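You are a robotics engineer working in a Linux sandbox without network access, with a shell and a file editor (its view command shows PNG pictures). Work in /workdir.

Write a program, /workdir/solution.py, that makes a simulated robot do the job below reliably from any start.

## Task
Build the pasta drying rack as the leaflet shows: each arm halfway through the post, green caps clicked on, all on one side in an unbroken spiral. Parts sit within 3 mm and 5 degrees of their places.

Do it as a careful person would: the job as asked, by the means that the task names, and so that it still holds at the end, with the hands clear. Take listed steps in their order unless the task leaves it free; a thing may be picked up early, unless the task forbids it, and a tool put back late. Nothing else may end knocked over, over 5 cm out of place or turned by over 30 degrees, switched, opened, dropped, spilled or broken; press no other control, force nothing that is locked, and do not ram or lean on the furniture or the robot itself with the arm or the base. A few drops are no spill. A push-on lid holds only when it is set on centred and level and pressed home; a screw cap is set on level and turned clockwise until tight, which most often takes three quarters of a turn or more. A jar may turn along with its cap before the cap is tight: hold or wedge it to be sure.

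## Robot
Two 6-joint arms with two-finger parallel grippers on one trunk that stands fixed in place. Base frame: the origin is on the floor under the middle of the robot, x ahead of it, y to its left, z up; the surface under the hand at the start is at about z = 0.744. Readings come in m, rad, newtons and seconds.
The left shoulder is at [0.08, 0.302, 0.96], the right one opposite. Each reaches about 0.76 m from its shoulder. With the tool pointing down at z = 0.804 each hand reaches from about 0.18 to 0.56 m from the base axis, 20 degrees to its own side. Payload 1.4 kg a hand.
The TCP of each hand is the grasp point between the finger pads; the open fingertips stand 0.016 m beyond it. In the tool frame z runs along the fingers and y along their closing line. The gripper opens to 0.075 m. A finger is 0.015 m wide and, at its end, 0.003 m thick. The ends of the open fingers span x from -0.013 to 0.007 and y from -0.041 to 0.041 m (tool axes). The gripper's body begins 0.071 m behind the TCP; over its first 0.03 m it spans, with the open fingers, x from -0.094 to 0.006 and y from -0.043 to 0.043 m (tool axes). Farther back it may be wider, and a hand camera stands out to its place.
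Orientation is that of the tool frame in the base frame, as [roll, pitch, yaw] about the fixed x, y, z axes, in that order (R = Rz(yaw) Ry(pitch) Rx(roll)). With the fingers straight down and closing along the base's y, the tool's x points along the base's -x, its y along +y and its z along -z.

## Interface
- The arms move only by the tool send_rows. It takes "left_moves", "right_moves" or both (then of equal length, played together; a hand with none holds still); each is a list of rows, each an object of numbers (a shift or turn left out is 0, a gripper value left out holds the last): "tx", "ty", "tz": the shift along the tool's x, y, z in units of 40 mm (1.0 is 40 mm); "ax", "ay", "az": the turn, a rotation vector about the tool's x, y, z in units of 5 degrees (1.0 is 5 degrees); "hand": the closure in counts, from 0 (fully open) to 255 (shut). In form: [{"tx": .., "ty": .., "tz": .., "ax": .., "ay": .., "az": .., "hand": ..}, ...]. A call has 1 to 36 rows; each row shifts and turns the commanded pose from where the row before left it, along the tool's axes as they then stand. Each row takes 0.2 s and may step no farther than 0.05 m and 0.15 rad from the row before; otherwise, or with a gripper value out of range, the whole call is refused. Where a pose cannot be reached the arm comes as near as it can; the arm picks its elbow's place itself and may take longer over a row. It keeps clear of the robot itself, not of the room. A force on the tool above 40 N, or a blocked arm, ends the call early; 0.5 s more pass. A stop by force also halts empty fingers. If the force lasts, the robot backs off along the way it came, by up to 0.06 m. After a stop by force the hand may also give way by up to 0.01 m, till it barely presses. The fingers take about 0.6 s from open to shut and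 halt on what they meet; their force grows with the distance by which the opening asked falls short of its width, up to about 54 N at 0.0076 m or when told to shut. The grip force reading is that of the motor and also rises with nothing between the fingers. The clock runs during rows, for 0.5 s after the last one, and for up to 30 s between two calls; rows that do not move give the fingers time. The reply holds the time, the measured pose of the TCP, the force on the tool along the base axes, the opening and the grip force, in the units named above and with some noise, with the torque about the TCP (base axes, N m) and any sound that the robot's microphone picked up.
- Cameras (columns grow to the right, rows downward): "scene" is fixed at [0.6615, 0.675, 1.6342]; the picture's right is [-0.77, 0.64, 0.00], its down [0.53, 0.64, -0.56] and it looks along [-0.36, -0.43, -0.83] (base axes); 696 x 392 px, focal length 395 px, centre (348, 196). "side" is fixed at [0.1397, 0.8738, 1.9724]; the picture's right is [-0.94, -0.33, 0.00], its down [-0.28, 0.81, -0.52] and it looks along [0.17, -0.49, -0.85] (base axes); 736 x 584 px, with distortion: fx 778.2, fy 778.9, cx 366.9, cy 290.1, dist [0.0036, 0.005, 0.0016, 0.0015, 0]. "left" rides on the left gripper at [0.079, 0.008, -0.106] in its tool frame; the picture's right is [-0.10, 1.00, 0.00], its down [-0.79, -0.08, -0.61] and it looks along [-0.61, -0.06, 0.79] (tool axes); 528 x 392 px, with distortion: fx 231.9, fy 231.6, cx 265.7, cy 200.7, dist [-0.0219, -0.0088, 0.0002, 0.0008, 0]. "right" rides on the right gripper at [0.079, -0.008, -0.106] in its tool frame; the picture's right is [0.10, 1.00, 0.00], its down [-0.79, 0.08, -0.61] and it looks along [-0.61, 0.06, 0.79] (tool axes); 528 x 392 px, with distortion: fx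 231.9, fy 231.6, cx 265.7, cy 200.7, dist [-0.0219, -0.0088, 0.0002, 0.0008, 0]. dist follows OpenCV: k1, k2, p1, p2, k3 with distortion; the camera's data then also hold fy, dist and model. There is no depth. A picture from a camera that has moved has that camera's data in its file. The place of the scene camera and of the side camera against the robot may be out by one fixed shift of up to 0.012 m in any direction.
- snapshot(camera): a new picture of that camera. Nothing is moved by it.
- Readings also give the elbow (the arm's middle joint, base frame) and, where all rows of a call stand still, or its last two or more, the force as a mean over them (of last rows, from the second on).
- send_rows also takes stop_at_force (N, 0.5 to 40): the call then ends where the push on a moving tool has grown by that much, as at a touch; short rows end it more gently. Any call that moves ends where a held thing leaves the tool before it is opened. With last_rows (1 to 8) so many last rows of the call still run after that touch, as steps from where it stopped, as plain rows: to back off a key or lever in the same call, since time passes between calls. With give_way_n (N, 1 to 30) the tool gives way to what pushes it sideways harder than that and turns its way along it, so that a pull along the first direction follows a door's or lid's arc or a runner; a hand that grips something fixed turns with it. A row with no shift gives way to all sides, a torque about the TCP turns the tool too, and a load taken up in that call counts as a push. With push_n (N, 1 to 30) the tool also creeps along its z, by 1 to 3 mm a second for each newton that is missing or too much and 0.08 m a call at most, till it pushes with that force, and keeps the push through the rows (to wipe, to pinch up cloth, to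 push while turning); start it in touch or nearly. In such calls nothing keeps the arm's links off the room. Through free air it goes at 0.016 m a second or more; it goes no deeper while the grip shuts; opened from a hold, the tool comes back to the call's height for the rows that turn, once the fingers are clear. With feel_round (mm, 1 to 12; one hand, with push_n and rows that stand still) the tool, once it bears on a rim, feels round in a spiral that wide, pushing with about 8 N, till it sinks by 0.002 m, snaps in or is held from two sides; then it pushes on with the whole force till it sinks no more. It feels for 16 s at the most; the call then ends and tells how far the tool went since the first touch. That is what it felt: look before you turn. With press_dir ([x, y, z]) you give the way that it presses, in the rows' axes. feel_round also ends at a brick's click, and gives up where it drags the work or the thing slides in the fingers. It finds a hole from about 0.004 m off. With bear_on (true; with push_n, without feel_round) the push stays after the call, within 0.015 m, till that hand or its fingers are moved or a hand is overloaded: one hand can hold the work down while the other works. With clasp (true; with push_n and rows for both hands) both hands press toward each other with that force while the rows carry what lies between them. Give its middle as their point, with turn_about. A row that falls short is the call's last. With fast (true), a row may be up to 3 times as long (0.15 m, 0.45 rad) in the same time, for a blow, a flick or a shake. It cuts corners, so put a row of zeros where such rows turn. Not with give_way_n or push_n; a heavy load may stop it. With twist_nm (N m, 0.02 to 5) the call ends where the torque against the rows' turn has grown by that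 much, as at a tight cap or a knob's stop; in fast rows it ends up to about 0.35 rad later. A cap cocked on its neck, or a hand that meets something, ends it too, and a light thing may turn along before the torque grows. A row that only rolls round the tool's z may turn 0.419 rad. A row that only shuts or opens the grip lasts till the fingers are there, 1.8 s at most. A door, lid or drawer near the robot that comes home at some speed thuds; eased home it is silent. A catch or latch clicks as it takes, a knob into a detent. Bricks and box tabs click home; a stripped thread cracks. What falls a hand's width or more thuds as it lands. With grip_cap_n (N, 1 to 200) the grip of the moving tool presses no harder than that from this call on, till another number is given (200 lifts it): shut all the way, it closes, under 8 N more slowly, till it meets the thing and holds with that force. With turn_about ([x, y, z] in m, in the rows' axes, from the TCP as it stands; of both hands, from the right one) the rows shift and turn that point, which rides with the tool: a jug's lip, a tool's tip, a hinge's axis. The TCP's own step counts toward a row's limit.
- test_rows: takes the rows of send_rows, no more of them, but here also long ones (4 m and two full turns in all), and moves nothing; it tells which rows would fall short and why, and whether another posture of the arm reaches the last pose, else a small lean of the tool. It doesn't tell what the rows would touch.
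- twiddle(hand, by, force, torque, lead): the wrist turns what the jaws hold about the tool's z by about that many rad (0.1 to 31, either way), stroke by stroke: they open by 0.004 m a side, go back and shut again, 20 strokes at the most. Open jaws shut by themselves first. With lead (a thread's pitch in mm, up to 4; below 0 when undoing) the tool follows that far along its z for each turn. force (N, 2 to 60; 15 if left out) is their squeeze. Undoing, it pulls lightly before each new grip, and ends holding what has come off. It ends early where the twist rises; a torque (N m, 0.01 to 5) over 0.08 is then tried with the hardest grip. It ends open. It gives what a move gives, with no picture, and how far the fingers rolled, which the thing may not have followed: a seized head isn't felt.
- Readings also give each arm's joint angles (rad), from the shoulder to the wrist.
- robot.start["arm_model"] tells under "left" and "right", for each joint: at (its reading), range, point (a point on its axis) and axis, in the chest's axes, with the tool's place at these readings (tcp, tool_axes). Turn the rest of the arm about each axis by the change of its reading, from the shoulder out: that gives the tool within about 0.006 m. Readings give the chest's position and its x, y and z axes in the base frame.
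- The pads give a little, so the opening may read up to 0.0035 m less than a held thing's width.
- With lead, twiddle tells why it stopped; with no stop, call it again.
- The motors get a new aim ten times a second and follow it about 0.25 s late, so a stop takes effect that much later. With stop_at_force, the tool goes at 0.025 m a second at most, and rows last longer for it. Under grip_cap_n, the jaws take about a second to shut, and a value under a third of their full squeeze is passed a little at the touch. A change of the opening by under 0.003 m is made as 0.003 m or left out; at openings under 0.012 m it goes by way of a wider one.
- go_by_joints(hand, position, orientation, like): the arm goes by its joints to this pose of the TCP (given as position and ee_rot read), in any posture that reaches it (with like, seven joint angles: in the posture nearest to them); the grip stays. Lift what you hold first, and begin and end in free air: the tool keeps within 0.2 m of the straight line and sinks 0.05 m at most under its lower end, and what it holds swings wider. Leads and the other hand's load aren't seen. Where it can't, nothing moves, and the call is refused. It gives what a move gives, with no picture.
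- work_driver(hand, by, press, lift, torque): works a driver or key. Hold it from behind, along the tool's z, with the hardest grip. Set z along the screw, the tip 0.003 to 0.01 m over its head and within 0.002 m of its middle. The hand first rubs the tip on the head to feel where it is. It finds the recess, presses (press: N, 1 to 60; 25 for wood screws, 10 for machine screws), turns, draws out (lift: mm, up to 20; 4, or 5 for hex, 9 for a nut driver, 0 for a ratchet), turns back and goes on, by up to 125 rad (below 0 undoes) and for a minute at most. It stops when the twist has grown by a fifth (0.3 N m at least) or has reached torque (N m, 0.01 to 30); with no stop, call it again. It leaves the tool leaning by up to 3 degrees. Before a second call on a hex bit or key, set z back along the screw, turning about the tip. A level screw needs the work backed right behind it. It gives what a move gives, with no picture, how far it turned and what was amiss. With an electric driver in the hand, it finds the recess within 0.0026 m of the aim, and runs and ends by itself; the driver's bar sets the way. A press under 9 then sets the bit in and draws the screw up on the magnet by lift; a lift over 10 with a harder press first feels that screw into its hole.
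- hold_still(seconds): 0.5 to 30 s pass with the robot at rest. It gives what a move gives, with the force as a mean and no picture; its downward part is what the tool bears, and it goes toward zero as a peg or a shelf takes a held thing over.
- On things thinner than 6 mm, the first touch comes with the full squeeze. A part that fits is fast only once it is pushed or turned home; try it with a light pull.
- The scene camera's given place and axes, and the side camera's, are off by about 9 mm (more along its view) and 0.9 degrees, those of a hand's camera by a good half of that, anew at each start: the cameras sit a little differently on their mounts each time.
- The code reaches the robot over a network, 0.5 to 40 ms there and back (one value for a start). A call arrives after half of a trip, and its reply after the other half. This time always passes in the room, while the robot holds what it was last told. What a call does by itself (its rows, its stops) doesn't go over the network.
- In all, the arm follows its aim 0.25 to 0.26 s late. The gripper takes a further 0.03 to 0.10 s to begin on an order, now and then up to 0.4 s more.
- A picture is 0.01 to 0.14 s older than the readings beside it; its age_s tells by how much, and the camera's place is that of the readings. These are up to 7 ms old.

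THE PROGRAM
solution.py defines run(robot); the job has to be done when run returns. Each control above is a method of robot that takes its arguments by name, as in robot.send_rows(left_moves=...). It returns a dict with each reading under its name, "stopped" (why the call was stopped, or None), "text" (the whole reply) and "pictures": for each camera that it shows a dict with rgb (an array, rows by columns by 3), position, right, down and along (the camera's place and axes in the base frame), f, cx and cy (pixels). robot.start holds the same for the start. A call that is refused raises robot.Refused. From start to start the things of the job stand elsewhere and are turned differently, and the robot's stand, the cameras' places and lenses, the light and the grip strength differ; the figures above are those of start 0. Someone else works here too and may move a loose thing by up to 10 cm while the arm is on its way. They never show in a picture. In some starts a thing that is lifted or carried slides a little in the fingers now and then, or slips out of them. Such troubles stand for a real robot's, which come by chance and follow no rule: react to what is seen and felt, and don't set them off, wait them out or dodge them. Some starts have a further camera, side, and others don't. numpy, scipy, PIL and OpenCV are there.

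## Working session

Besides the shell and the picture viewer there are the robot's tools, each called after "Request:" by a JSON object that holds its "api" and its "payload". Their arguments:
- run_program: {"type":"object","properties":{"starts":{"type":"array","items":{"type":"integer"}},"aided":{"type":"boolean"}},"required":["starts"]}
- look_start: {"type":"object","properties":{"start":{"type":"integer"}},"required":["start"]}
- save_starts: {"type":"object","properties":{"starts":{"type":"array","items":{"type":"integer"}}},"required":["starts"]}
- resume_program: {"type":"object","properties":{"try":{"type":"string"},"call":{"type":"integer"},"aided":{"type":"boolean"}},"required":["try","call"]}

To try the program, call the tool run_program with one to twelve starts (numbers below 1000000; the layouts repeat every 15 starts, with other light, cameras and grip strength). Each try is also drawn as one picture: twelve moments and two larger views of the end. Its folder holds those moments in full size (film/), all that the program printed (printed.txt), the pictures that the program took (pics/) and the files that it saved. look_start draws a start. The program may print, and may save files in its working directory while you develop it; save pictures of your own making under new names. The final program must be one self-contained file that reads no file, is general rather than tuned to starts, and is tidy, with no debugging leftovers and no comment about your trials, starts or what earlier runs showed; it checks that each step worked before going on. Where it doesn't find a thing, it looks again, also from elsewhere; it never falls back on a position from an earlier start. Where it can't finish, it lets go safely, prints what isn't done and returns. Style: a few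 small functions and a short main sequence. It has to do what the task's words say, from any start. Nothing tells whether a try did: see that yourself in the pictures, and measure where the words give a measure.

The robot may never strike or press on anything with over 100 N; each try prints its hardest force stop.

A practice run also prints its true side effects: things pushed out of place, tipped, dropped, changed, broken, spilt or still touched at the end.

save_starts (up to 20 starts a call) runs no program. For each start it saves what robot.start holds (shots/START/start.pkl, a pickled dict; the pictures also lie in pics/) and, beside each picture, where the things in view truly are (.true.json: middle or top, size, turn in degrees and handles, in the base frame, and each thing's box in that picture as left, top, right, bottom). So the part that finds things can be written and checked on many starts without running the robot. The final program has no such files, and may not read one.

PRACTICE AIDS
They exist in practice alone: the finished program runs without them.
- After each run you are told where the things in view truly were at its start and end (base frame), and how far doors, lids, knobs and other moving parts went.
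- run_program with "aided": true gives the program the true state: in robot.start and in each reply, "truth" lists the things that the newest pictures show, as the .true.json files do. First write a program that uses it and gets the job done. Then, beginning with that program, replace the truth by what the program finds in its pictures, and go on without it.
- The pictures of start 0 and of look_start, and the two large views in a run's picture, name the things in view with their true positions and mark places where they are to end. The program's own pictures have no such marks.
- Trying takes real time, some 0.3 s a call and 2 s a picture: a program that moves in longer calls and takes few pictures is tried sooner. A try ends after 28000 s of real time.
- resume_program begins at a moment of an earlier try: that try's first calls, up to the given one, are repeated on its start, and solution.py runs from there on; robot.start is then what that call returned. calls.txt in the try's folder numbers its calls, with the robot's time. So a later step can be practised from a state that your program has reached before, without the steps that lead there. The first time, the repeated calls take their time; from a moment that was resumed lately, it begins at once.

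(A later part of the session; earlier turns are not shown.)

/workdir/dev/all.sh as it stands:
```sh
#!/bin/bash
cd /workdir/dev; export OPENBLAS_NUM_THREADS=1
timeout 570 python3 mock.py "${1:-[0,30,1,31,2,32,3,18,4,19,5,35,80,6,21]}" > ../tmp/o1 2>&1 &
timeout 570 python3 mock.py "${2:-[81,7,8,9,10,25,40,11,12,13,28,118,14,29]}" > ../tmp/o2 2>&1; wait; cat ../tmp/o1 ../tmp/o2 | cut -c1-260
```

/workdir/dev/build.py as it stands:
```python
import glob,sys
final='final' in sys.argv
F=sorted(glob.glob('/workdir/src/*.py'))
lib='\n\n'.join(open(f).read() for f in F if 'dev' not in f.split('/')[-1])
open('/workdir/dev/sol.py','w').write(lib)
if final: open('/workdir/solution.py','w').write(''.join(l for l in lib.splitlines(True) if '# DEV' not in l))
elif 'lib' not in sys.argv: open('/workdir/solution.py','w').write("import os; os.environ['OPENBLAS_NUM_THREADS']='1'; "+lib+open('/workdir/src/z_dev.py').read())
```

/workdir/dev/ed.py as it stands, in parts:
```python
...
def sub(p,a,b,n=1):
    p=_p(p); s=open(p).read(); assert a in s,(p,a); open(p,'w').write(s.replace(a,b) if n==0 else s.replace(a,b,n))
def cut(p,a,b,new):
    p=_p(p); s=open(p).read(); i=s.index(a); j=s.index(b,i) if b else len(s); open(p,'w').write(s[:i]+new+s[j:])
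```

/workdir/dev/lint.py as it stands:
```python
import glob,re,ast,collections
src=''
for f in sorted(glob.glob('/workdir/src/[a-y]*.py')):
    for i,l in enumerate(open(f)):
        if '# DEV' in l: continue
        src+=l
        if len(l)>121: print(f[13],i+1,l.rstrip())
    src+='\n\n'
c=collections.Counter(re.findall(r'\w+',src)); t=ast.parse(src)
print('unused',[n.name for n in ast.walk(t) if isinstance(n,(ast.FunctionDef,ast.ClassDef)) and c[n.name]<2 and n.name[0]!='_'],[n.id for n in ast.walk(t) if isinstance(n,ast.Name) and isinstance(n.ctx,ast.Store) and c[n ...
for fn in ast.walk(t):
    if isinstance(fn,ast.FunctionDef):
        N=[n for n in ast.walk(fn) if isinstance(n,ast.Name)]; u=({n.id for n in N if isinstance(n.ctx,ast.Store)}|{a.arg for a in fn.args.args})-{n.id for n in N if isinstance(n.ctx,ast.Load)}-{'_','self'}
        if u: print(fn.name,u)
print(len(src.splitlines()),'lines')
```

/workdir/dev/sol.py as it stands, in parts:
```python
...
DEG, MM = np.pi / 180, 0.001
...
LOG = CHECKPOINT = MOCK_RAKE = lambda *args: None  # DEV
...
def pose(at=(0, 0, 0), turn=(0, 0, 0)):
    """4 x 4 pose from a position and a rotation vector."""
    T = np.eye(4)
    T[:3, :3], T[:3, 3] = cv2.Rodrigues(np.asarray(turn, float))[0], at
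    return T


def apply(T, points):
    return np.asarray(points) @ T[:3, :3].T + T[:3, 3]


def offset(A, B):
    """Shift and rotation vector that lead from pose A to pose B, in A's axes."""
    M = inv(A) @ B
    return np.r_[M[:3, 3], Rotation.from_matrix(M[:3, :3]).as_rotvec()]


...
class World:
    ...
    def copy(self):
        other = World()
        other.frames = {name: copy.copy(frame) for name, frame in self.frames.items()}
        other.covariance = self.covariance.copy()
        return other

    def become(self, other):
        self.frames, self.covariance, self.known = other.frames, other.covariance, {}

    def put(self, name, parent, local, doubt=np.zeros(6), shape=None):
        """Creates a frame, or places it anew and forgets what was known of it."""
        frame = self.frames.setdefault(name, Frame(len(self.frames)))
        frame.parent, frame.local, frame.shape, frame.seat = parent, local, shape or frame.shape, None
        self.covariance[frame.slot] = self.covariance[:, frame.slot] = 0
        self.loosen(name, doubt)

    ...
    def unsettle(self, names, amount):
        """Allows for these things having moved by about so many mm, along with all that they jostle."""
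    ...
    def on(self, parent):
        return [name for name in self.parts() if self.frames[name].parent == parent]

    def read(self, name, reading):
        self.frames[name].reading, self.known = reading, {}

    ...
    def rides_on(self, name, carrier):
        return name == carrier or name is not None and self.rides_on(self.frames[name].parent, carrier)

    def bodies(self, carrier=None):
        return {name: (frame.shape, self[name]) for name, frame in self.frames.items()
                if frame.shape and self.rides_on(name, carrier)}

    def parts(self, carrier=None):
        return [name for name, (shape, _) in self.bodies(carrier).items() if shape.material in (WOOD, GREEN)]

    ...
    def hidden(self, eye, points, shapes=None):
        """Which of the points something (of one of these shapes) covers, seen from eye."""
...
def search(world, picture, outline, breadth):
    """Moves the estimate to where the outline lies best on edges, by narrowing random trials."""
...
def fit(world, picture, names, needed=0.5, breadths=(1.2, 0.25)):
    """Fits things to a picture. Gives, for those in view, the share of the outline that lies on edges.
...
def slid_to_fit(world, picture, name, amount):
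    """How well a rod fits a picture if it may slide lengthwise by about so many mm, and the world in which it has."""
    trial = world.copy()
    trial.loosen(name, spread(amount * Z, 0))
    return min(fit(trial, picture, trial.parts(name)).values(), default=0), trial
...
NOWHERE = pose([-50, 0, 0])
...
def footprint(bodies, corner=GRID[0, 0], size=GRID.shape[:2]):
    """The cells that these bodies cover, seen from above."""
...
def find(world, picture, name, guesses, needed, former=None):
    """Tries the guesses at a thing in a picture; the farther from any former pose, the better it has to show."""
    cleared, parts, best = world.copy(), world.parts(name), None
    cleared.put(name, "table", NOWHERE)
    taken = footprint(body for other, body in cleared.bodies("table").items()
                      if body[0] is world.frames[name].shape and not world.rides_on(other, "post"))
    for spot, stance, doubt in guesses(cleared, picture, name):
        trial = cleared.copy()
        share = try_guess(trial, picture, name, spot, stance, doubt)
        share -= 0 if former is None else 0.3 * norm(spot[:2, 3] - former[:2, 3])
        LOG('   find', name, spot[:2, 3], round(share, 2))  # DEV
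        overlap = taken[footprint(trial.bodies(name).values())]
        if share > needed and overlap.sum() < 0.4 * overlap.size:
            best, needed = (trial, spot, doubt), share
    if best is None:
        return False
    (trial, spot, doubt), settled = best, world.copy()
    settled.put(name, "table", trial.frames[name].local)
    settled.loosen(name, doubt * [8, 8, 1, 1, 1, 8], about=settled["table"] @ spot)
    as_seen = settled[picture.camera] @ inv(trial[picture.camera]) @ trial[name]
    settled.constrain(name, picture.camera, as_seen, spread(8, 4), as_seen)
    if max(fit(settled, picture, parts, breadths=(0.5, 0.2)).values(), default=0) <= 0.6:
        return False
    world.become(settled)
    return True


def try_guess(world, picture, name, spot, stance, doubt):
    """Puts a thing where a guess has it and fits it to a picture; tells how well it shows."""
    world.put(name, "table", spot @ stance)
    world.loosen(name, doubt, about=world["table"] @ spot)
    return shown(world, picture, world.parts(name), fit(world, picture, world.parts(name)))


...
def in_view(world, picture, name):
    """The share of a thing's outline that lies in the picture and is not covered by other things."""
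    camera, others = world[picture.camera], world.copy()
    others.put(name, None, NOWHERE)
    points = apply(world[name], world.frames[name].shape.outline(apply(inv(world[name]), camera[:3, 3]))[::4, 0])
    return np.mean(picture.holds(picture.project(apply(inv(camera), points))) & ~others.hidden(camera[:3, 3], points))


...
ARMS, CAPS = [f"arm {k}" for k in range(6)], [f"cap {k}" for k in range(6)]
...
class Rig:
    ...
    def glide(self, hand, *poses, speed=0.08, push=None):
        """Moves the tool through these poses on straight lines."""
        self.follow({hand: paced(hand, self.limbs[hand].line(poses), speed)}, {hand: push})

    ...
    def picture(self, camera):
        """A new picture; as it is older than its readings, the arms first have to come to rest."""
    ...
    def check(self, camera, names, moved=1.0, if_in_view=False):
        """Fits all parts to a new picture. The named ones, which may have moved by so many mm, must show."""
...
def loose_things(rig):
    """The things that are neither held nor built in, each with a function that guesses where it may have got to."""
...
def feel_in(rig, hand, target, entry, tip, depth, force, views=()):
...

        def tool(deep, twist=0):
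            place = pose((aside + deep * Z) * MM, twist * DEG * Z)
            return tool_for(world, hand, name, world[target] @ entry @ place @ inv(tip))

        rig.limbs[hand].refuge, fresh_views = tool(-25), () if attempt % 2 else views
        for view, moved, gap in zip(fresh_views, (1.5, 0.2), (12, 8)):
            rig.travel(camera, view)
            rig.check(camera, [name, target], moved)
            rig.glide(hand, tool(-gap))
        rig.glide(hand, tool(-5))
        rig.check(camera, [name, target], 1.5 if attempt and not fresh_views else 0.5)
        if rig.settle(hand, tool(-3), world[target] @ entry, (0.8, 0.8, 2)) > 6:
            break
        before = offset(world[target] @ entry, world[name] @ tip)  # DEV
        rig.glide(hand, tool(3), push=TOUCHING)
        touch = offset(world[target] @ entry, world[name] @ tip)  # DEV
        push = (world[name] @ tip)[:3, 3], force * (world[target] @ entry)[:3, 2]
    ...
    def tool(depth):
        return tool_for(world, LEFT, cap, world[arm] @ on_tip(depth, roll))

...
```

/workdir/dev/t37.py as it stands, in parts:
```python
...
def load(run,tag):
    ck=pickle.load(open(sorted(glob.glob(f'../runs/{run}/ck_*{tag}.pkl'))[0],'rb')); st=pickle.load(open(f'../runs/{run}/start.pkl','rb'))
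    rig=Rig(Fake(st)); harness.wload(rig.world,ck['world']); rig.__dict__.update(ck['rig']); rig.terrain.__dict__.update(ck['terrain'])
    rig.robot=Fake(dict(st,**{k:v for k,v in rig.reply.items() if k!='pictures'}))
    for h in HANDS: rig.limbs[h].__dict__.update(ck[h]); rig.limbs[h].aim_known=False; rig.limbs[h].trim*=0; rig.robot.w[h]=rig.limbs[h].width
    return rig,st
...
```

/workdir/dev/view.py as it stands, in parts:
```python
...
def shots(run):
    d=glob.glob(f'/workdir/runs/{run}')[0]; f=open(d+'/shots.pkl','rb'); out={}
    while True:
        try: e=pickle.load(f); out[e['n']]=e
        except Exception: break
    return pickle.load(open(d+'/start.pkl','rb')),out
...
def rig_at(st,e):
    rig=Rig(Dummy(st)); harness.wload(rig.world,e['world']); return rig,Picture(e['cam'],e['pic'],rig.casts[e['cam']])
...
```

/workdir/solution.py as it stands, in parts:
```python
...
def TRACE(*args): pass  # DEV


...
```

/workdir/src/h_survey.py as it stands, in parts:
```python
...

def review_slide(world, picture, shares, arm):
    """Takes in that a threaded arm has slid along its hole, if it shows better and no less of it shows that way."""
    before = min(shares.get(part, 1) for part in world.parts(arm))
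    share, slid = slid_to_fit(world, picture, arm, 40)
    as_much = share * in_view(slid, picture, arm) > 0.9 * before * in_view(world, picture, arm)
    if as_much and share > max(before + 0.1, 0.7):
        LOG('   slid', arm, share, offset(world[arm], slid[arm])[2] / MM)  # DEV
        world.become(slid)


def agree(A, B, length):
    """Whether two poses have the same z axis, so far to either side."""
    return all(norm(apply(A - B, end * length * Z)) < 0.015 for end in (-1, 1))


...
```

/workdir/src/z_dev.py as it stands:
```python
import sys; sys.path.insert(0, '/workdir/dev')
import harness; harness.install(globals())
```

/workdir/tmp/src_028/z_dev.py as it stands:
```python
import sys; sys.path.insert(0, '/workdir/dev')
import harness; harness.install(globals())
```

View /workdir/tmp/a.png

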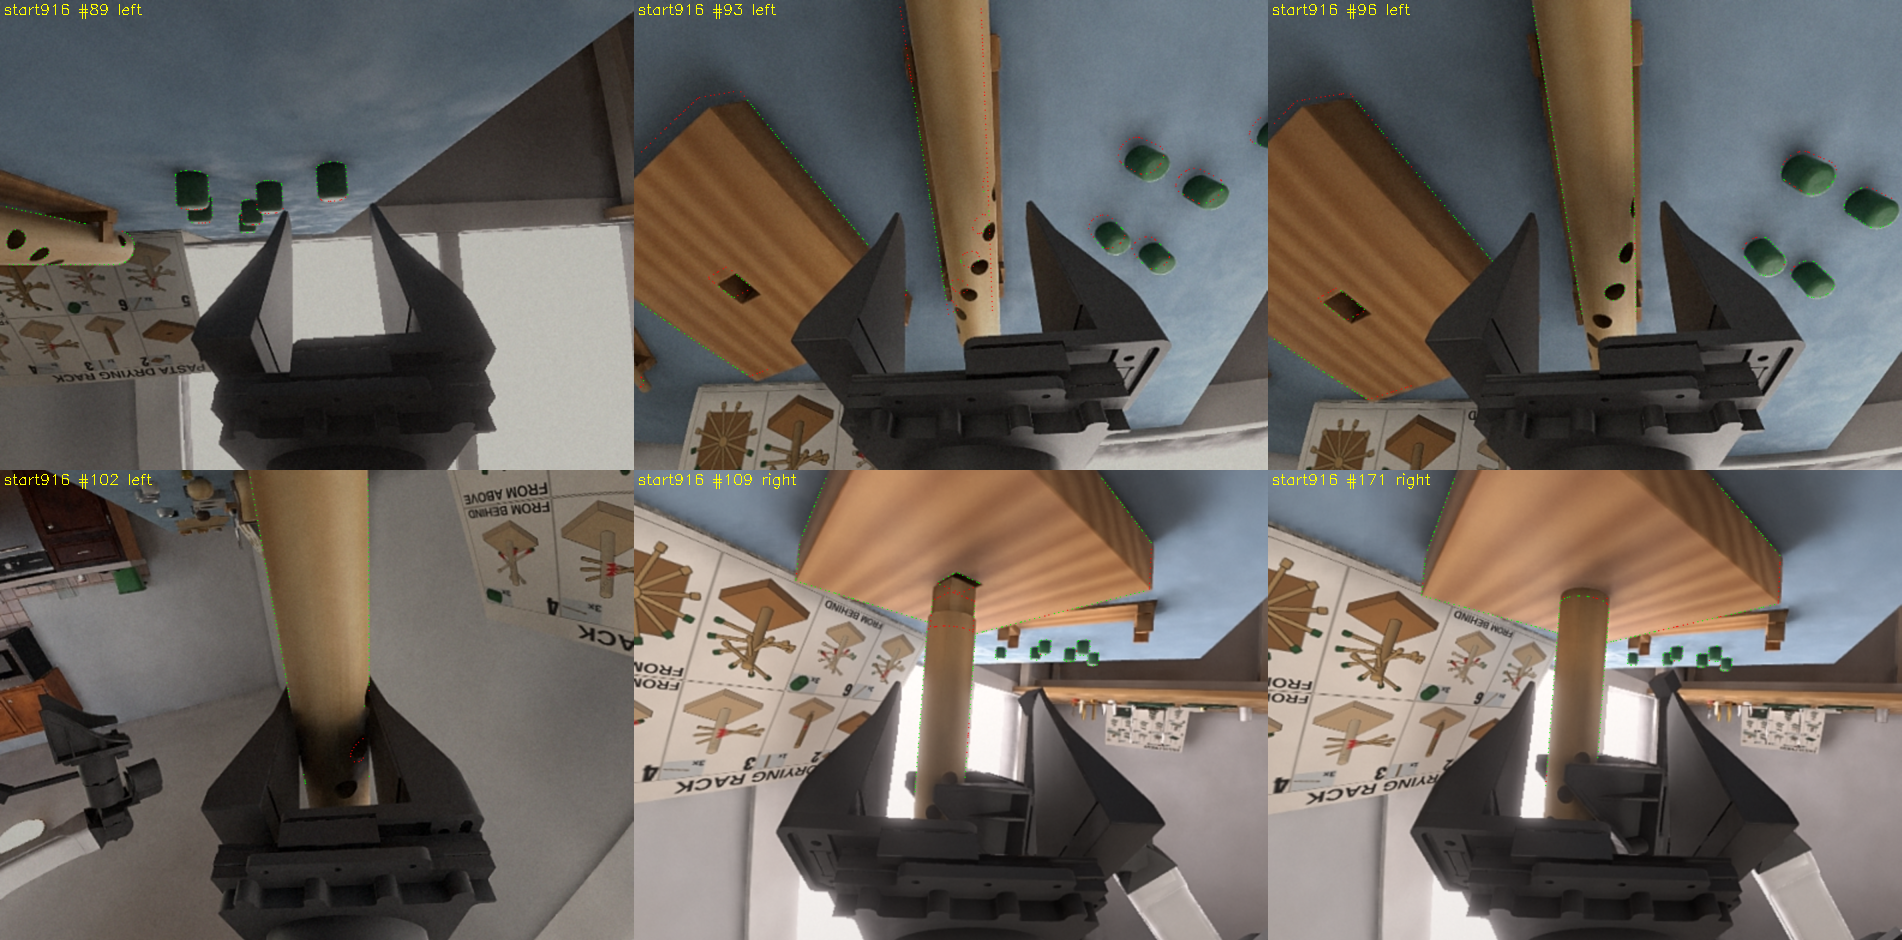

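```bash
cd /workdir; grep -n "def hidden" -A14 src/*.py | cut -d- -f3- | cut -c1-140; grep -n "def slid_to_fit" -A22 src/*.py | cut -d- -f3-;  grep -n "def unsettle" -A14 src/*.py | cut -d- -f3-; grep -n "def relabel" -A10 src/*.py | cut -d- -f3-; grep -n "    def check" -A32 src/g_rig.py | cut -d- -f2-; grep -n "^def fit" -A45 src/c_vision.py | cut -d- -f2-
```

```text
src/c_vision.py:251:    def hidden(self, eye, points, shapes=None):
        """Which of the points something (of one of these shapes) covers, seen from eye."""
        covered, rays = np.zeros(len(points), bool), unit(points - eye)
        for shape, T in self.bodies().values():
            if shapes and shape not in shapes:
                continue
            towards = apply(T, shape.centre) - eye
            near = ~covered & (towards @ towards - np.maximum(rays @ towards, 0) ** 2 < shape.radius**2)
            if near.any():
                local = apply(inv(T), np.vstack([eye, points[near]]))
                covered[near] = np.any([s.hides(local[0], local[1:]) for s in shape.solids], axis=0)
        return covered


# ---------------------------------------------------------------- fitting outlines to pictures
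src/c_vision.py:401:def slid_to_fit(world, picture, name, amount):
    """How well a rod fits a picture if it may slide lengthwise by about so many mm, and the world in which it has."""
    trial = world.copy()
    trial.loosen(name, spread(amount * Z, 0))
    return min(fit(trial, picture, trial.parts(name)).values(), default=0), trial
def TRACE(*args): pass  # DEV
src/c_vision.py:172:    def unsettle(self, names, amount):
        """Allows for these things having moved by about so many mm, along with all that they jostle."""
        shaken = {carrier for name in names for carrier in self.carriers(name)}
        shaken.update(self.on("post") if "post" in shaken else [])
        for name in sorted(shaken, key=lambda name: (self.frames[name].parent in HANDS, name)):
            parent, seat = self.frames[name].parent, self.frames[name].seat
            if parent in HANDS:
                slid = min(amount, self.frames[name].shape.radius / 4 / MM)
                doubt = slid * spread((1, 0.1, 1), 0.1) + amount * spread(0, 0.7 * Y)
                self.loosen(name, doubt, about=self[parent] @ pose(PINCH))
                if seat:
                    self.constrain(name, seat[0], self[seat[0]] @ seat[1], 3 * seat[2], self[seat[0]] @ seat[1])
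            elif seat:
                self.loosen(name, np.minimum(amount * spread(1, 0.4), seat[2]))
                self.seat(name, *seat)
src/c_vision.py:144:    def relabel(self, name, change):
        """Moves a frame by a change in its own axes, keeping what is known of its errors."""
        frame, carry = self.frames[name], twists(inv(change))
        self.covariance[frame.slot] = carry @ self.covariance[frame.slot]
        self.covariance[:, frame.slot] = self.covariance[:, frame.slot] @ carry.T
        frame.local, self.known = frame.local @ change, {}

    def loosen(self, name, doubt, about=None):
        """Allows for an unknown motion of a frame, along and round the axes of the pose about."""
        slot = self.frames[name].slot
        motion = np.diag(doubt) if about is None else twists(inv(self[name]) @ about) * doubt
182:    def check(self, camera, names, moved=1.0, if_in_view=False):
        """Fits all parts to a new picture. The named ones, which may have moved by so many mm, must show."""
        world, picture = self.world, self.picture(camera)
        if if_in_view:
            names = [name for name in names if len(Outline(world, picture, [name]).pixels) >= 10]
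        world.unsettle(names, moved)
        shares = fit(world, picture, world.parts())
        for name in names:
            if shares.get(name, 0) < 0.5 and not fit_nearby(world, picture, name):
                self.doubtful.add(name)
                raise Setback(name + " did not show where expected")
        return picture

    def viewpoint(self, hand, name, points, distances=(0.18, 0.23, 0.3), pitches=(0, 20, 40, 58, 74),
                  earlier=(), reserved=()):
        """A tool pose in which a hand's camera sees these points of a rod, keeping out of the reserved bodies."""
        points, space = apply(self.world[name], points), self.space(hand, reserved=reserved)
        others = self.world.copy()
        others.put(hand + " foot", None, NOWHERE)
        for part in others.parts(name):
            others.frames[part].shape = None
        for T in viewpoints(self.limbs[hand], points.mean(0), self.world[name][:3, 2], distances, pitches, earlier):
            others.put(hand, None, T)
            camera = others[hand + " camera"]
            x, y, z = apply(inv(camera), points).T
            framed = (np.abs(x) < 0.95 * z) & (np.abs(y) < 0.72 * z)
            if framed.all() and not others.hidden(camera[:3, 3], points).any() and space.merit(T) > 0.012:
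                return T
        raise NoWay(f"the {hand} hand gets no view of {name}")

    def look_from(self, hand, *subject, **options):
        """Takes a hand to its best viewpoint and gives that."""
        view = self.viewpoint(hand, *subject, **options)
362:def fit(world, picture, names, needed=0.5, breadths=(1.2, 0.25)):
    """Fits things to a picture. Gives, for those in view, the share of the outline that lies on edges.

    Only things that reach the needed share change the estimate."""
    trial = world.copy()
    for breadth in (*breadths, None, None):
        outline = Outline(trial, picture, names)
        if len(outline.pixels) < 6:
            return {}
        if breadth:
            search(trial, picture, outline, breadth)
        else:
            covariance, miss = refine(trial, picture, outline)
    hits, points = np.abs(miss) < 1.2, {name: outline.owners == i for i, name in enumerate(names)}
    weights = np.where(outline.faint & ~hits, 0.25, 1)
    shares = {name: np.average(hits[own], weights=weights[own]) for name, own in points.items() if own.sum() >= 6}
    good = [name for name in shares if shares[name] >= needed]
    TRACE(trial, picture, names, outline, miss, shares)  # DEV
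    if len(good) == len(shares) > 0:
        world.commit(trial.error, covariance)
    elif sum(points[name].sum() for name in good) > 0.35 * len(miss):
        shares.update(fit(world, picture, good, needed, breadths))
    else:
        shares = {name: min(share, 0.9 * needed) for name, share in shares.items()}
    return shares


389:def fit_nearby(world, picture, name):
    """Seeks a thing near its expected place: alone, and together with all that it is joined to."""
    joined = sorted({part for carrier in world.carriers(name) for part in world.parts(carrier)})
    for amount, sought in itertools.product((3, 9), (joined, [name])):
        trial = world.copy()
        trial.unsettle([name], amount)
        if fit(trial, picture, sought, needed=0.6).get(name, 0) >= 0.6:
            world.become(trial)
            return True
    return False


def slid_to_fit(world, picture, name, amount):
    """How well a rod fits a picture if it may slide lengthwise by about so many mm, and the world in which it has."""
    trial = world.copy()
    trial.loosen(name, spread(amount * Z, 0))
    return min(fit(trial, picture, trial.parts(name)).values(), default=0), trial
def TRACE(*args): pass  # DEV
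```

```bash
cd /workdir/dev; cat > t92.py <<'E'
from view import *
import sol,re
sol.TRACE=lambda *a:None
np.set_printoptions(precision=1,suppress=True,linewidth=200)
for run in sys.argv[1:]:
  for d in sorted(glob.glob('../runs/'+run)):
    run=d.split('/')[-1]
    st,S=shots(run); L=open(d+'/out.txt').read().split('\n'); out=[]
    idx=[]
    for i,l in enumerate(L):
        if 'best seat the post' in l or re.search(r'best thread arm \d \((2[1-9]|30)',l):
            cam='right' if 'post' in l else 'left'
            idx+=[int(re.search(r'see#(\d+)',m).group(1)) for m in L[i:i+14] if 'see#' in m and cam in m][:2]
    if '916' in run: idx+=[130,131,132,177,178,179]
    for n in idx:
        rig,p=rig_at(st,S[n]); w=rig.world
        name=[k for h in HANDS for k in w.on(h) if k in ARMS+['post']]
        if not name: continue
        name=name[0]; w.unsettle([name],1.5)
        sh=fit(w,p,w.parts()); s,t=slid_to_fit(w,p,name,40)
        out.append(f'{n}{name[0]}:{100*sh.get(name,0):.0f}>{100*s:.0f}({offset(w[name],t[name])[2]/MM:.0f})')
    print(run,*out)
E
python3 t92.py "039_*" "038_*"
```

```text
039_start1217 104p:85>85(0) 108p:95>94(0) 173a:91>91(-0) 176a:99>99(-0) 196a:100>100(-0) 199a:84>86(-8) 233a:97>97(0) 237a:84>79(-2) 357a:99>99(0) 360a:92>92(0) 380a:88>90(-0) 384a:93>92(0)
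039_start1580 87p:92>97(-0) 91p:84>83(0) 224a:95>95(-1) 227a:90>91(-0) 247a:97>100(-1) 250a:89>89(-0) 288a:100>100(-0) 292a:85>85(0) 377a:98>98(0) 380a:96>95(-1) 400a:94>91(0) 404a:94>95(0)
039_start1701 86p:89>89(-0) 90p:84>84(0) 149a:91>90(-0) 152a:94>92(-0) 183a:96>96(-11) 186a:94>90(2) 225a:92>95(-1) 229a:98>97(1) 318a:94>94(-0) 321a:99>99(-0) 341a:91>91(-0) 345a:96>96(-1) 396a:93>93(-0) 401a:95>95(-0)
039_start905 87p:79>80(-1) 91p:95>96(0) 233a:95>97(-0) 236a:86>86(-0) 256a:94>88(-18) 259a:88>88(0) 308a:97>95(-72) 312a:88>85(-0) 395a:99>98(0) 398a:97>89(-21) 418a:92>95(0) 422a:90>85(-42)
039_start908 105p:88>97(-1) 109p:96>96(0) 170a:97>97(-10) 173a:92>91(-0) 193a:97>89(-11) 196a:94>94(0) 236a:92>90(-0) 240a:88>88(0) 326a:93>93(-0) 329a:89>90(1) 349a:89>90(0) 353a:96>94(7) 403a:95>93(-3) 408a:92>92(-0)
039_start916 105p:55>77(-16) 109p:72>94(-11) 141p:60>64(6) 145p:77>99(-12) 186p:57>79(-8) 190p:100>100(0) 304a:86>86(0) 307a:95>94(0) 327a:100>100(0) 330a:98>98(-0) 367a:99>99(-0) 371a:95>96(-0) 422a:96>97(-0) 425a:97>97(-0) 445a:94>92(-0) 449a:92>95(3) 495a:100>100(0) 500a:97>97(-0) 130p:93>99(-3) 131p:69>100(-11) 132p:92>93(0) 177p:92>96(-1) 178p:57>96(-9) 179p:93>94(10)
038_start1217 104p:90>89(-0) 108p:89>89(0) 196a:96>92(-1) 199a:99>99(0) 219a:95>97(-0) 222a:84>86(-1) 253a:96>96(-0) 257a:97>98(-0) 344a:99>99(-0) 347a:98>97(-0) 367a:90>90(-0) 371a:96>92(6) 419a:95>98(0) 423a:99>98(-0)
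038_start1580 86p:89>92(-0) 90p:80>76(0) 221a:95>95(-1) 224a:89>91(-0) 244a:98>98(0) 247a:100>100(-0) 287a:99>99(-0) 291a:100>100(0)
038_start1701 122p:91>90(-0) 127p:90>91(1) 193a:97>99(-0) 196a:96>96(0) 216a:94>92(0) 219a:89>91(-0) 255a:99>100(-0) 259a:99>99(-0) 375a:97>95(-0) 378a:99>99(0) 404a:89>92(-0) 408a:99>98(0) 463a:92>93(-0) 468a:92>97(-4)
038_start903 72p:72>70(-0) 76p:98>98(0) 221a:85>81(-2) 224a:96>96(-0) 244a:97>98(-0) 248a:97>97(0) 295a:82>81(0) 298a:94>94(-0) 336a:86>87(0) 340a:96>96(-0) 386a:91>94(-26) 390a:100>100(-0)
038_start908 103p:87>95(-0) 107p:93>92(0) 168a:91>89(-0) 171a:86>87(-0) 192a:99>97(-0) 195a:96>96(0) 241a:94>93(-0) 245a:95>94(0)
038_start914 84p:99>99(-0) 88p:93>96(0) 147a:97>99(0) 151a:97>97(0) 171a:99>99(-0) 175a:98>99(0) 263a:90>95(10) 266a:98>98(0) 329a:100>100(0) 333a:97>99(-0)
```

```bash
cd /workdir; dev/e <<'E'
cut('h','def review_slide(','def agree(','''def review_slide(world, picture, rod):
    """Takes in that a rod has slid in its hole or the fingers, if it shows better and no less of it shows that way."""
    before = slid_to_fit(world, picture, rod, 0)[0]
    share, slid = slid_to_fit(world, picture, rod, 40)
    as_much = share * in_view(slid, picture, rod) > 0.9 * before * in_view(world, picture, rod)
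    if as_much and share > max(before + 0.1, 0.7):
        LOG('   slid', rod, share, offset(world[rod], slid[rod])[2] / MM)  # DEV
        world.become(slid)


''')
sub('h','review_slide(world, picture, shares, arm)','review_slide(world, picture, arm)')
sub('i','''            rig.check(camera, [name, target], moved)
            rig.glide(hand, tool(-gap))''','''            review_slide(world, rig.check(camera, [name, target], moved), name)
            rig.glide(hand, tool(-gap))''')
sub('e','''    taken = footprint(body for other, body in cleared.bodies("table").items()
                      if body[0] is world.frames[name].shape and not world.rides_on(other, "post"))
''','')
sub('e','''        overlap = taken[footprint(trial.bodies(name).values())]
        if share > needed and overlap.sum() < 0.4 * overlap.size:
''','''        if share > needed and not doubles_another(trial, picture, name):
''')
sub('e','''def try_guess(''','''def doubles_another(world, picture, name):
    """Whether much of a thing lies on the lines of sight to others of its kind."""
    eye, shape, others = world[picture.camera][:3, 3], world.frames[name].shape, world.copy()
    others.put(name, None, NOWHERE)
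    core = apply(world[name], np.linspace(*np.quantile(shape.points[:, 2], [0, 1]), 12)[1:-1, None] * Z)
    return np.mean(others.hidden(eye, 2 * core - eye, [shape])) > 0.45


def try_guess(''')
E
grep -n "def agree" -B3 src/h_survey.py; cat dev/ed.py | head -30; grep -n "class Shape" -A22 src/b_shapes.py; grep -n "REST" src/*.py | head
```

```text
78-        world.become(slid)
79-
80-
81:def agree(A, B, length):
import glob
def _p(p): return glob.glob(f'/workdir/src/{p}_*.py')[0] if len(p)==1 else p
def sub(p,a,b,n=1):
    p=_p(p); s=open(p).read(); assert a in s,(p,a); open(p,'w').write(s.replace(a,b) if n==0 else s.replace(a,b,n))
def cut(p,a,b,new):
    p=_p(p); s=open(p).read(); i=s.index(a); j=s.index(b,i) if b else len(s); open(p,'w').write(s[:i]+new+s[j:])
79:class Shape:
80-    """A thing's convex pieces, its material, the rims of its holes, its weight and its roughly known pieces."""
81-
82-    def __init__(self, solids, material=None, rims=np.zeros((0, 3, 3)), weight=0.0, rough=()):
83-        self.exact, self.solids = solids, [*solids, *rough]
84-        self.material, self.rims, self.weight = material, rims, weight
85-        points = np.vstack([s.corners for s in self.solids] + [s.edges[:, 0] for s in self.solids])
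86-        self.points = points[np.unique(np.round(points / (7 * MM)), axis=0, return_index=True)[1]]
87-        self.centre = (points.min(0) + points.max(0)) / 2
88-        self.radius = norm(points - self.centre, axis=1).max()
89-
90-    def outline(self, eye):
91-        facing = np.sum(unit(eye - self.rims[:, 0]) * self.rims[:, 1], axis=1) > 0.4
92-        return np.vstack([s.outline(eye) for s in self.exact] + [self.rims[facing]])
93-
94-
95-def finger(side, sections):
96-    """A finger whose pad lies in the plane y = 0, from sections (z, x from, x to, thickness)."""
97-    rings = [[[x, side * y, z] for x in (x0, x1) for y in (0, thick)] for z, x0, x1, thick in sections]
98-    pieces = [Solid(a + b, 2) for a, b in zip(rings, rings[1:])]
99-    return Shape(pieces[:-1], BLACK, rough=pieces[-1:])
100-
101-
src/b_shapes.py:117:POST_REST, ARM_REST = cradle(90, 27, 33), cradle(95, 126, 20)
src/g_rig.py:4:PLAY_ON_REST = spread((0.3, 0.5, 2.5), (0.3, 0.1, 0.1))
src/g_rig.py:57:        for name, shape in {"base": BASE, "post": POST, "post rest": POST_REST, "arm rest": ARM_REST,
src/g_rig.py:62:            self.world.put(name, "arm rest", place, PLAY_ON_REST, ARM)
src/g_rig.py:63:            self.world.seat(name, "arm rest", place, PLAY_ON_REST)
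```

```bash
cd /workdir/dev; cat > t93.py <<'E'
from view import *
import sol,re
sol.TRACE=lambda *a:None
sol.LOG=lambda *a: print(*a) if ('find' not in a[0] or a[-1]>.7) else None
np.set_printoptions(precision=3,suppress=True,linewidth=200)
st,S=shots('039_start916')
for n in (105,109,141,145,186,190):
    rig,p=rig_at(st,S[n]); w=rig.world
    sh=fit(w,p,w.parts()); print(n,round(sh['post'],2),round(slid_to_fit(w,p,'post',0)[0],2)); review_slide(w,p,'post')
import t37
r0,_=t37.load('039_start916','step5')
for n in (341,342,343,344):
    rig,p=rig_at(st,S[n]); w=rig.world; rig.terrain=r0.terrain; rig.taken_from=r0.taken_from
    w.put('arm 0','table',NOWHERE); fit(w,p,w.parts())
    print(n,p.camera,find(w,p,'arm 0',loose_things(rig)['arm 0'],.75,pose([.63,-.2,.76])),w['arm 0'][:3,3])
E
python3 t93.py;  python3 view.py 039_start916 "[341,342,343,344]" 2 1.1 raw
```

```text
105 0.5 0.45
   slid post 0.7597765363128491 -14.341778875854526
109 0.69 0.7
   slid post 0.8840262582056893 -12.023098120006903
141 0.49 0.51
145 0.77 0.77
   slid post 1.0 -12.344480041632465
186 0.56 0.75
190 1.0 1.0
341 scene camera False [-50.      0.      0.743]
   find arm 0 [ 0.58  -0.285] 0.74
   find arm 0 [ 0.59 -0.32] 0.91
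   find arm 0 [ 0.59 -0.32] 0.98
   find arm 0 [ 0.55 -0.31] 0.91
   find arm 0 [ 0.55 -0.31] 0.98
342 side camera False [-50.      0.      0.743]
   find arm 0 [0.53  0.055] 0.71
   find arm 0 [0.5   0.025] 0.75
343 left camera True [0.495 0.021 0.785]
   find arm 0 [ 0.63  -0.197] 0.76
   find arm 0 [ 0.525 -0.415] 0.8
   find arm 0 [ 0.525 -0.415] 0.98
   find arm 0 [ 0.565 -0.425] 0.98
   find arm 0 [ 0.515 -0.415] 0.73
   find arm 0 [ 0.515 -0.415] 0.98
   find arm 0 [ 0.555 -0.425] 0.76
   find arm 0 [ 0.555 -0.425] 0.93
344 right camera True [ 0.665 -0.21   0.763]
```

View /workdir/tmp/a.png

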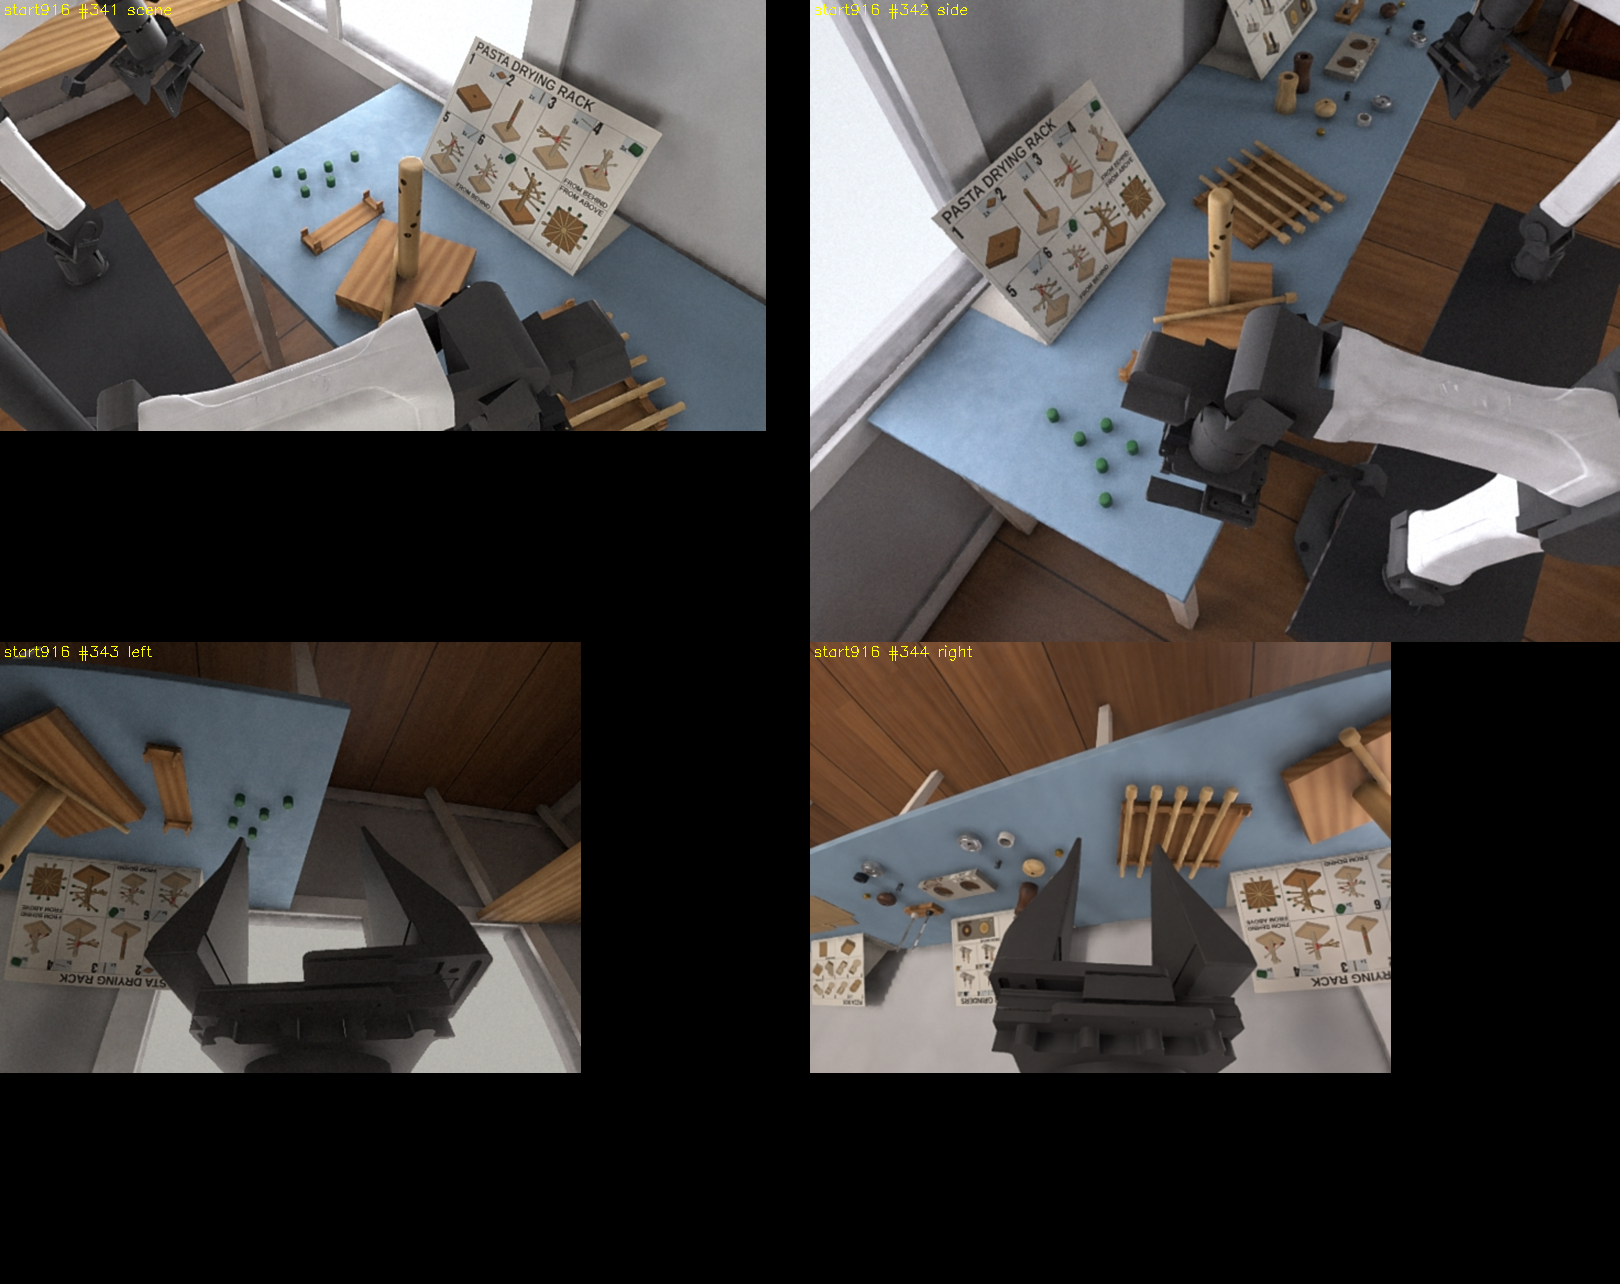

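```bash
cd /workdir; : > dev/cfg.py; python3 dev/build.py; python3 dev/lint.py; timeout 550 bash dev/all.sh "[2]" "[13]" 2>&1 | tail -8 | cut -c1-250
```

```text
unused ['run'] []
2724 lines
2 OK t 873 n 412 cpu 50 [515  30  15 195] [(0, 106)] [-59, 40, -130, -93, 40] rake 0 over [] moved 3 low []
13 OK t 824 n 388 cpu 48 [455 180  12 200] [(0, 68)] [-21, 41, -130, -46, 40] rake 0 over [] moved 1 low []
```

```bash
cd /workdir; python3 dev/build.py final; cp solution.py tmp/final_040.py; grep -c "DEV\|LOG(\|TRACE" solution.py; awk 'length>120' solution.py | wc -l; cat tmp/chk32.py | head -40
```

```text
0
0
import numpy as np
D={
900:([.432,.128,.765],[.432,.128,.903],160,[[.428,.128,.904],[.428,.126,.928],[.429,.124,.952],[.433,.124,1.0],[.434,.125,1.024],[.431,.123,.976]],[[.547,.185,.928],[.325,.201,1.024],[.561,.122,.904],[.506,.232,.952],[.38,.246,1.0],[.44,.256,.976]]),
901:([.49,-.045,.749],[.49,-.045,.887],160,[[.485,-.045,.888],[.487,-.046,.912],[.487,-.049,.936],[.489,-.049,.96],[.492,-.049,.984],[.494,-.048,1.008]],[[.618,-.052,.888],[.436,.072,.984],[.61,.007,.912],[.5,.084,.96],[.567,.058,.936],[.387,.032,1.008]]),
902:([.522,.037,.761],[.522,.037,.899],160,[[.518,.037,.9],[.52,.036,.924],[.519,.034,.948],[.522,.033,.972],[.524,.032,.996],[.526,.034,1.02]],[[.642,.09,.924],[.533,.166,.972],[.464,.151,.996],[.597,.142,.948],[.418,.112,1.02],[.651,.023,.9]]),
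903:([.52,.014,.76],[.52,.014,.898],158,[[.515,.014,.899],[.517,.013,.923],[.518,.012,.947],[.519,.009,.971],[.521,.01,.995],[.523,.011,1.019]],[[.641,.062,.923],[.602,.115,.947],[.536,.141,.971],[.417,.09,1.019],[.647,-.005,.899],[.466,.132,.995]]),
904:([.498,.08,.748],[.498,.08,.887],161,[[.493,.08,.887],[.496,.078,.911],[.497,.077,.935],[.498,.075,.959],[.501,.075,.983],[.502,.077,1.007]],[[.57,.188,.935],[.626,.066,.887],[.389,.149,1.007],[.506,.208,.959],[.615,.138,.911],[.442,.195,.983]]),
905:([.521,.005,.765],[.521,.005,.904],159,[[.519,.006,.905],[.519,.004,.929],[.519,.003,.953],[.521,.002,.977],[.523,.002,1.001],[.525,.003,1.025]],[[.6,.109,.953],[.465,.122,1.001],[.651,-.012,.905],[.537,.134,.977],[.642,.055,.929],[.415,.079,1.025]]),
906:([.525,.042,.758],[.525,.042,.897],158,[[.523,.042,.898],[.523,.041,.922],[.522,.038,.946],[.525,.037,.97],[.527,.037,.994],[.527,.04,1.018]],[[.472,.159,.994],[.655,.031,.898],[.538,.169,.97],[.423,.123,1.018],[.604,.143,.946],[.646,.093,.922]]),
907:([.504,-.031,.753],[.504,-.031,.892],161,[[.501,-.031,.893],[.501,-.032,.917],[.502,-.034,.941],[.505,-.035,.965],[.506,-.035,.989],[.508,-.034,1.013]],[[.446,.084,.989],[.621,.026,.917],[.634,-.035,.893],[.4,.043,1.013],[.579,.074,.941],[.511,.098,.965]]),
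908:([.529,.032,.762],[.529,.032,.9],160,[[.526,.032,.901],[.526,.03,.925],[.527,.028,.949],[.529,.029,.973],[.531,.027,.997],[.533,.029,1.021]],[[.544,.161,.973],[.658,.015,.901],[.649,.083,.925],[.422,.102,1.021],[.473,.147,.997],[.607,.135,.949]]),
910:([.498,-.012,.76],[.498,-.012,.898],159,[[.493,-.011,.899],[.5,-.015,.995],[.495,-.013,.923],[.496,-.014,.947],[.501,-.014,1.019],[.497,-.015,.971]],[[.618,.037,.923],[.578,.091,.947],[.395,.066,1.019],[.514,.117,.971],[.441,.105,.995],[.626,-.022,.899]]),
911:([.48,-.062,.759],[.48,-.062,.897],160,[[.476,-.061,.898],[.477,-.062,.922],[.478,-.064,.946],[.483,-.064,1.018],[.48,-.065,.97],[.482,-.066,.994]],[[.377,.016,1.018],[.558,.042,.946],[.493,.067,.97],[.423,.053,.994],[.598,-.006,.922],[.609,-.072,.898]]),
913:([.473,.044,.762],[.473,.044,.901],161,[[.47,.043,.925],[.468,.045,.901],[.47,.042,.949],[.472,.04,.973],[.474,.041,.997],[.476,.042,1.021]],[[.601,.031,.901],[.592,.097,.925],[.364,.115,1.021],[.484,.173,.973],[.549,.149,.949],[.415,.16,.997]]),
}
np.set_printoptions(precision=1,suppress=True,linewidth=200)
for s,(b,p,yaw,A,C) in D.items():
    p=np.array(p);A=np.array(sorted(A,key=lambda a:a[2]))-p;C=np.array(sorted(C,key=lambda a:a[2]))-p
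    u=C[:,:2]/np.linalg.norm(C[:,:2],axis=1)[:,None]
    ang=np.degrees(np.arctan2(u[:,1],u[:,0]))
    print(s,'post dz',round((p[2]-b[2])*1e3),'arm',-(A[:,:2]*u).sum(1)*1e3,'cap r',np.linalg.norm(C[:,:2],axis=1)*1e3,'cap-arm',np.linalg.norm(C-A,axis=1)*1e3,'ang',ang-(yaw-165)-30*np.arange(6))
```

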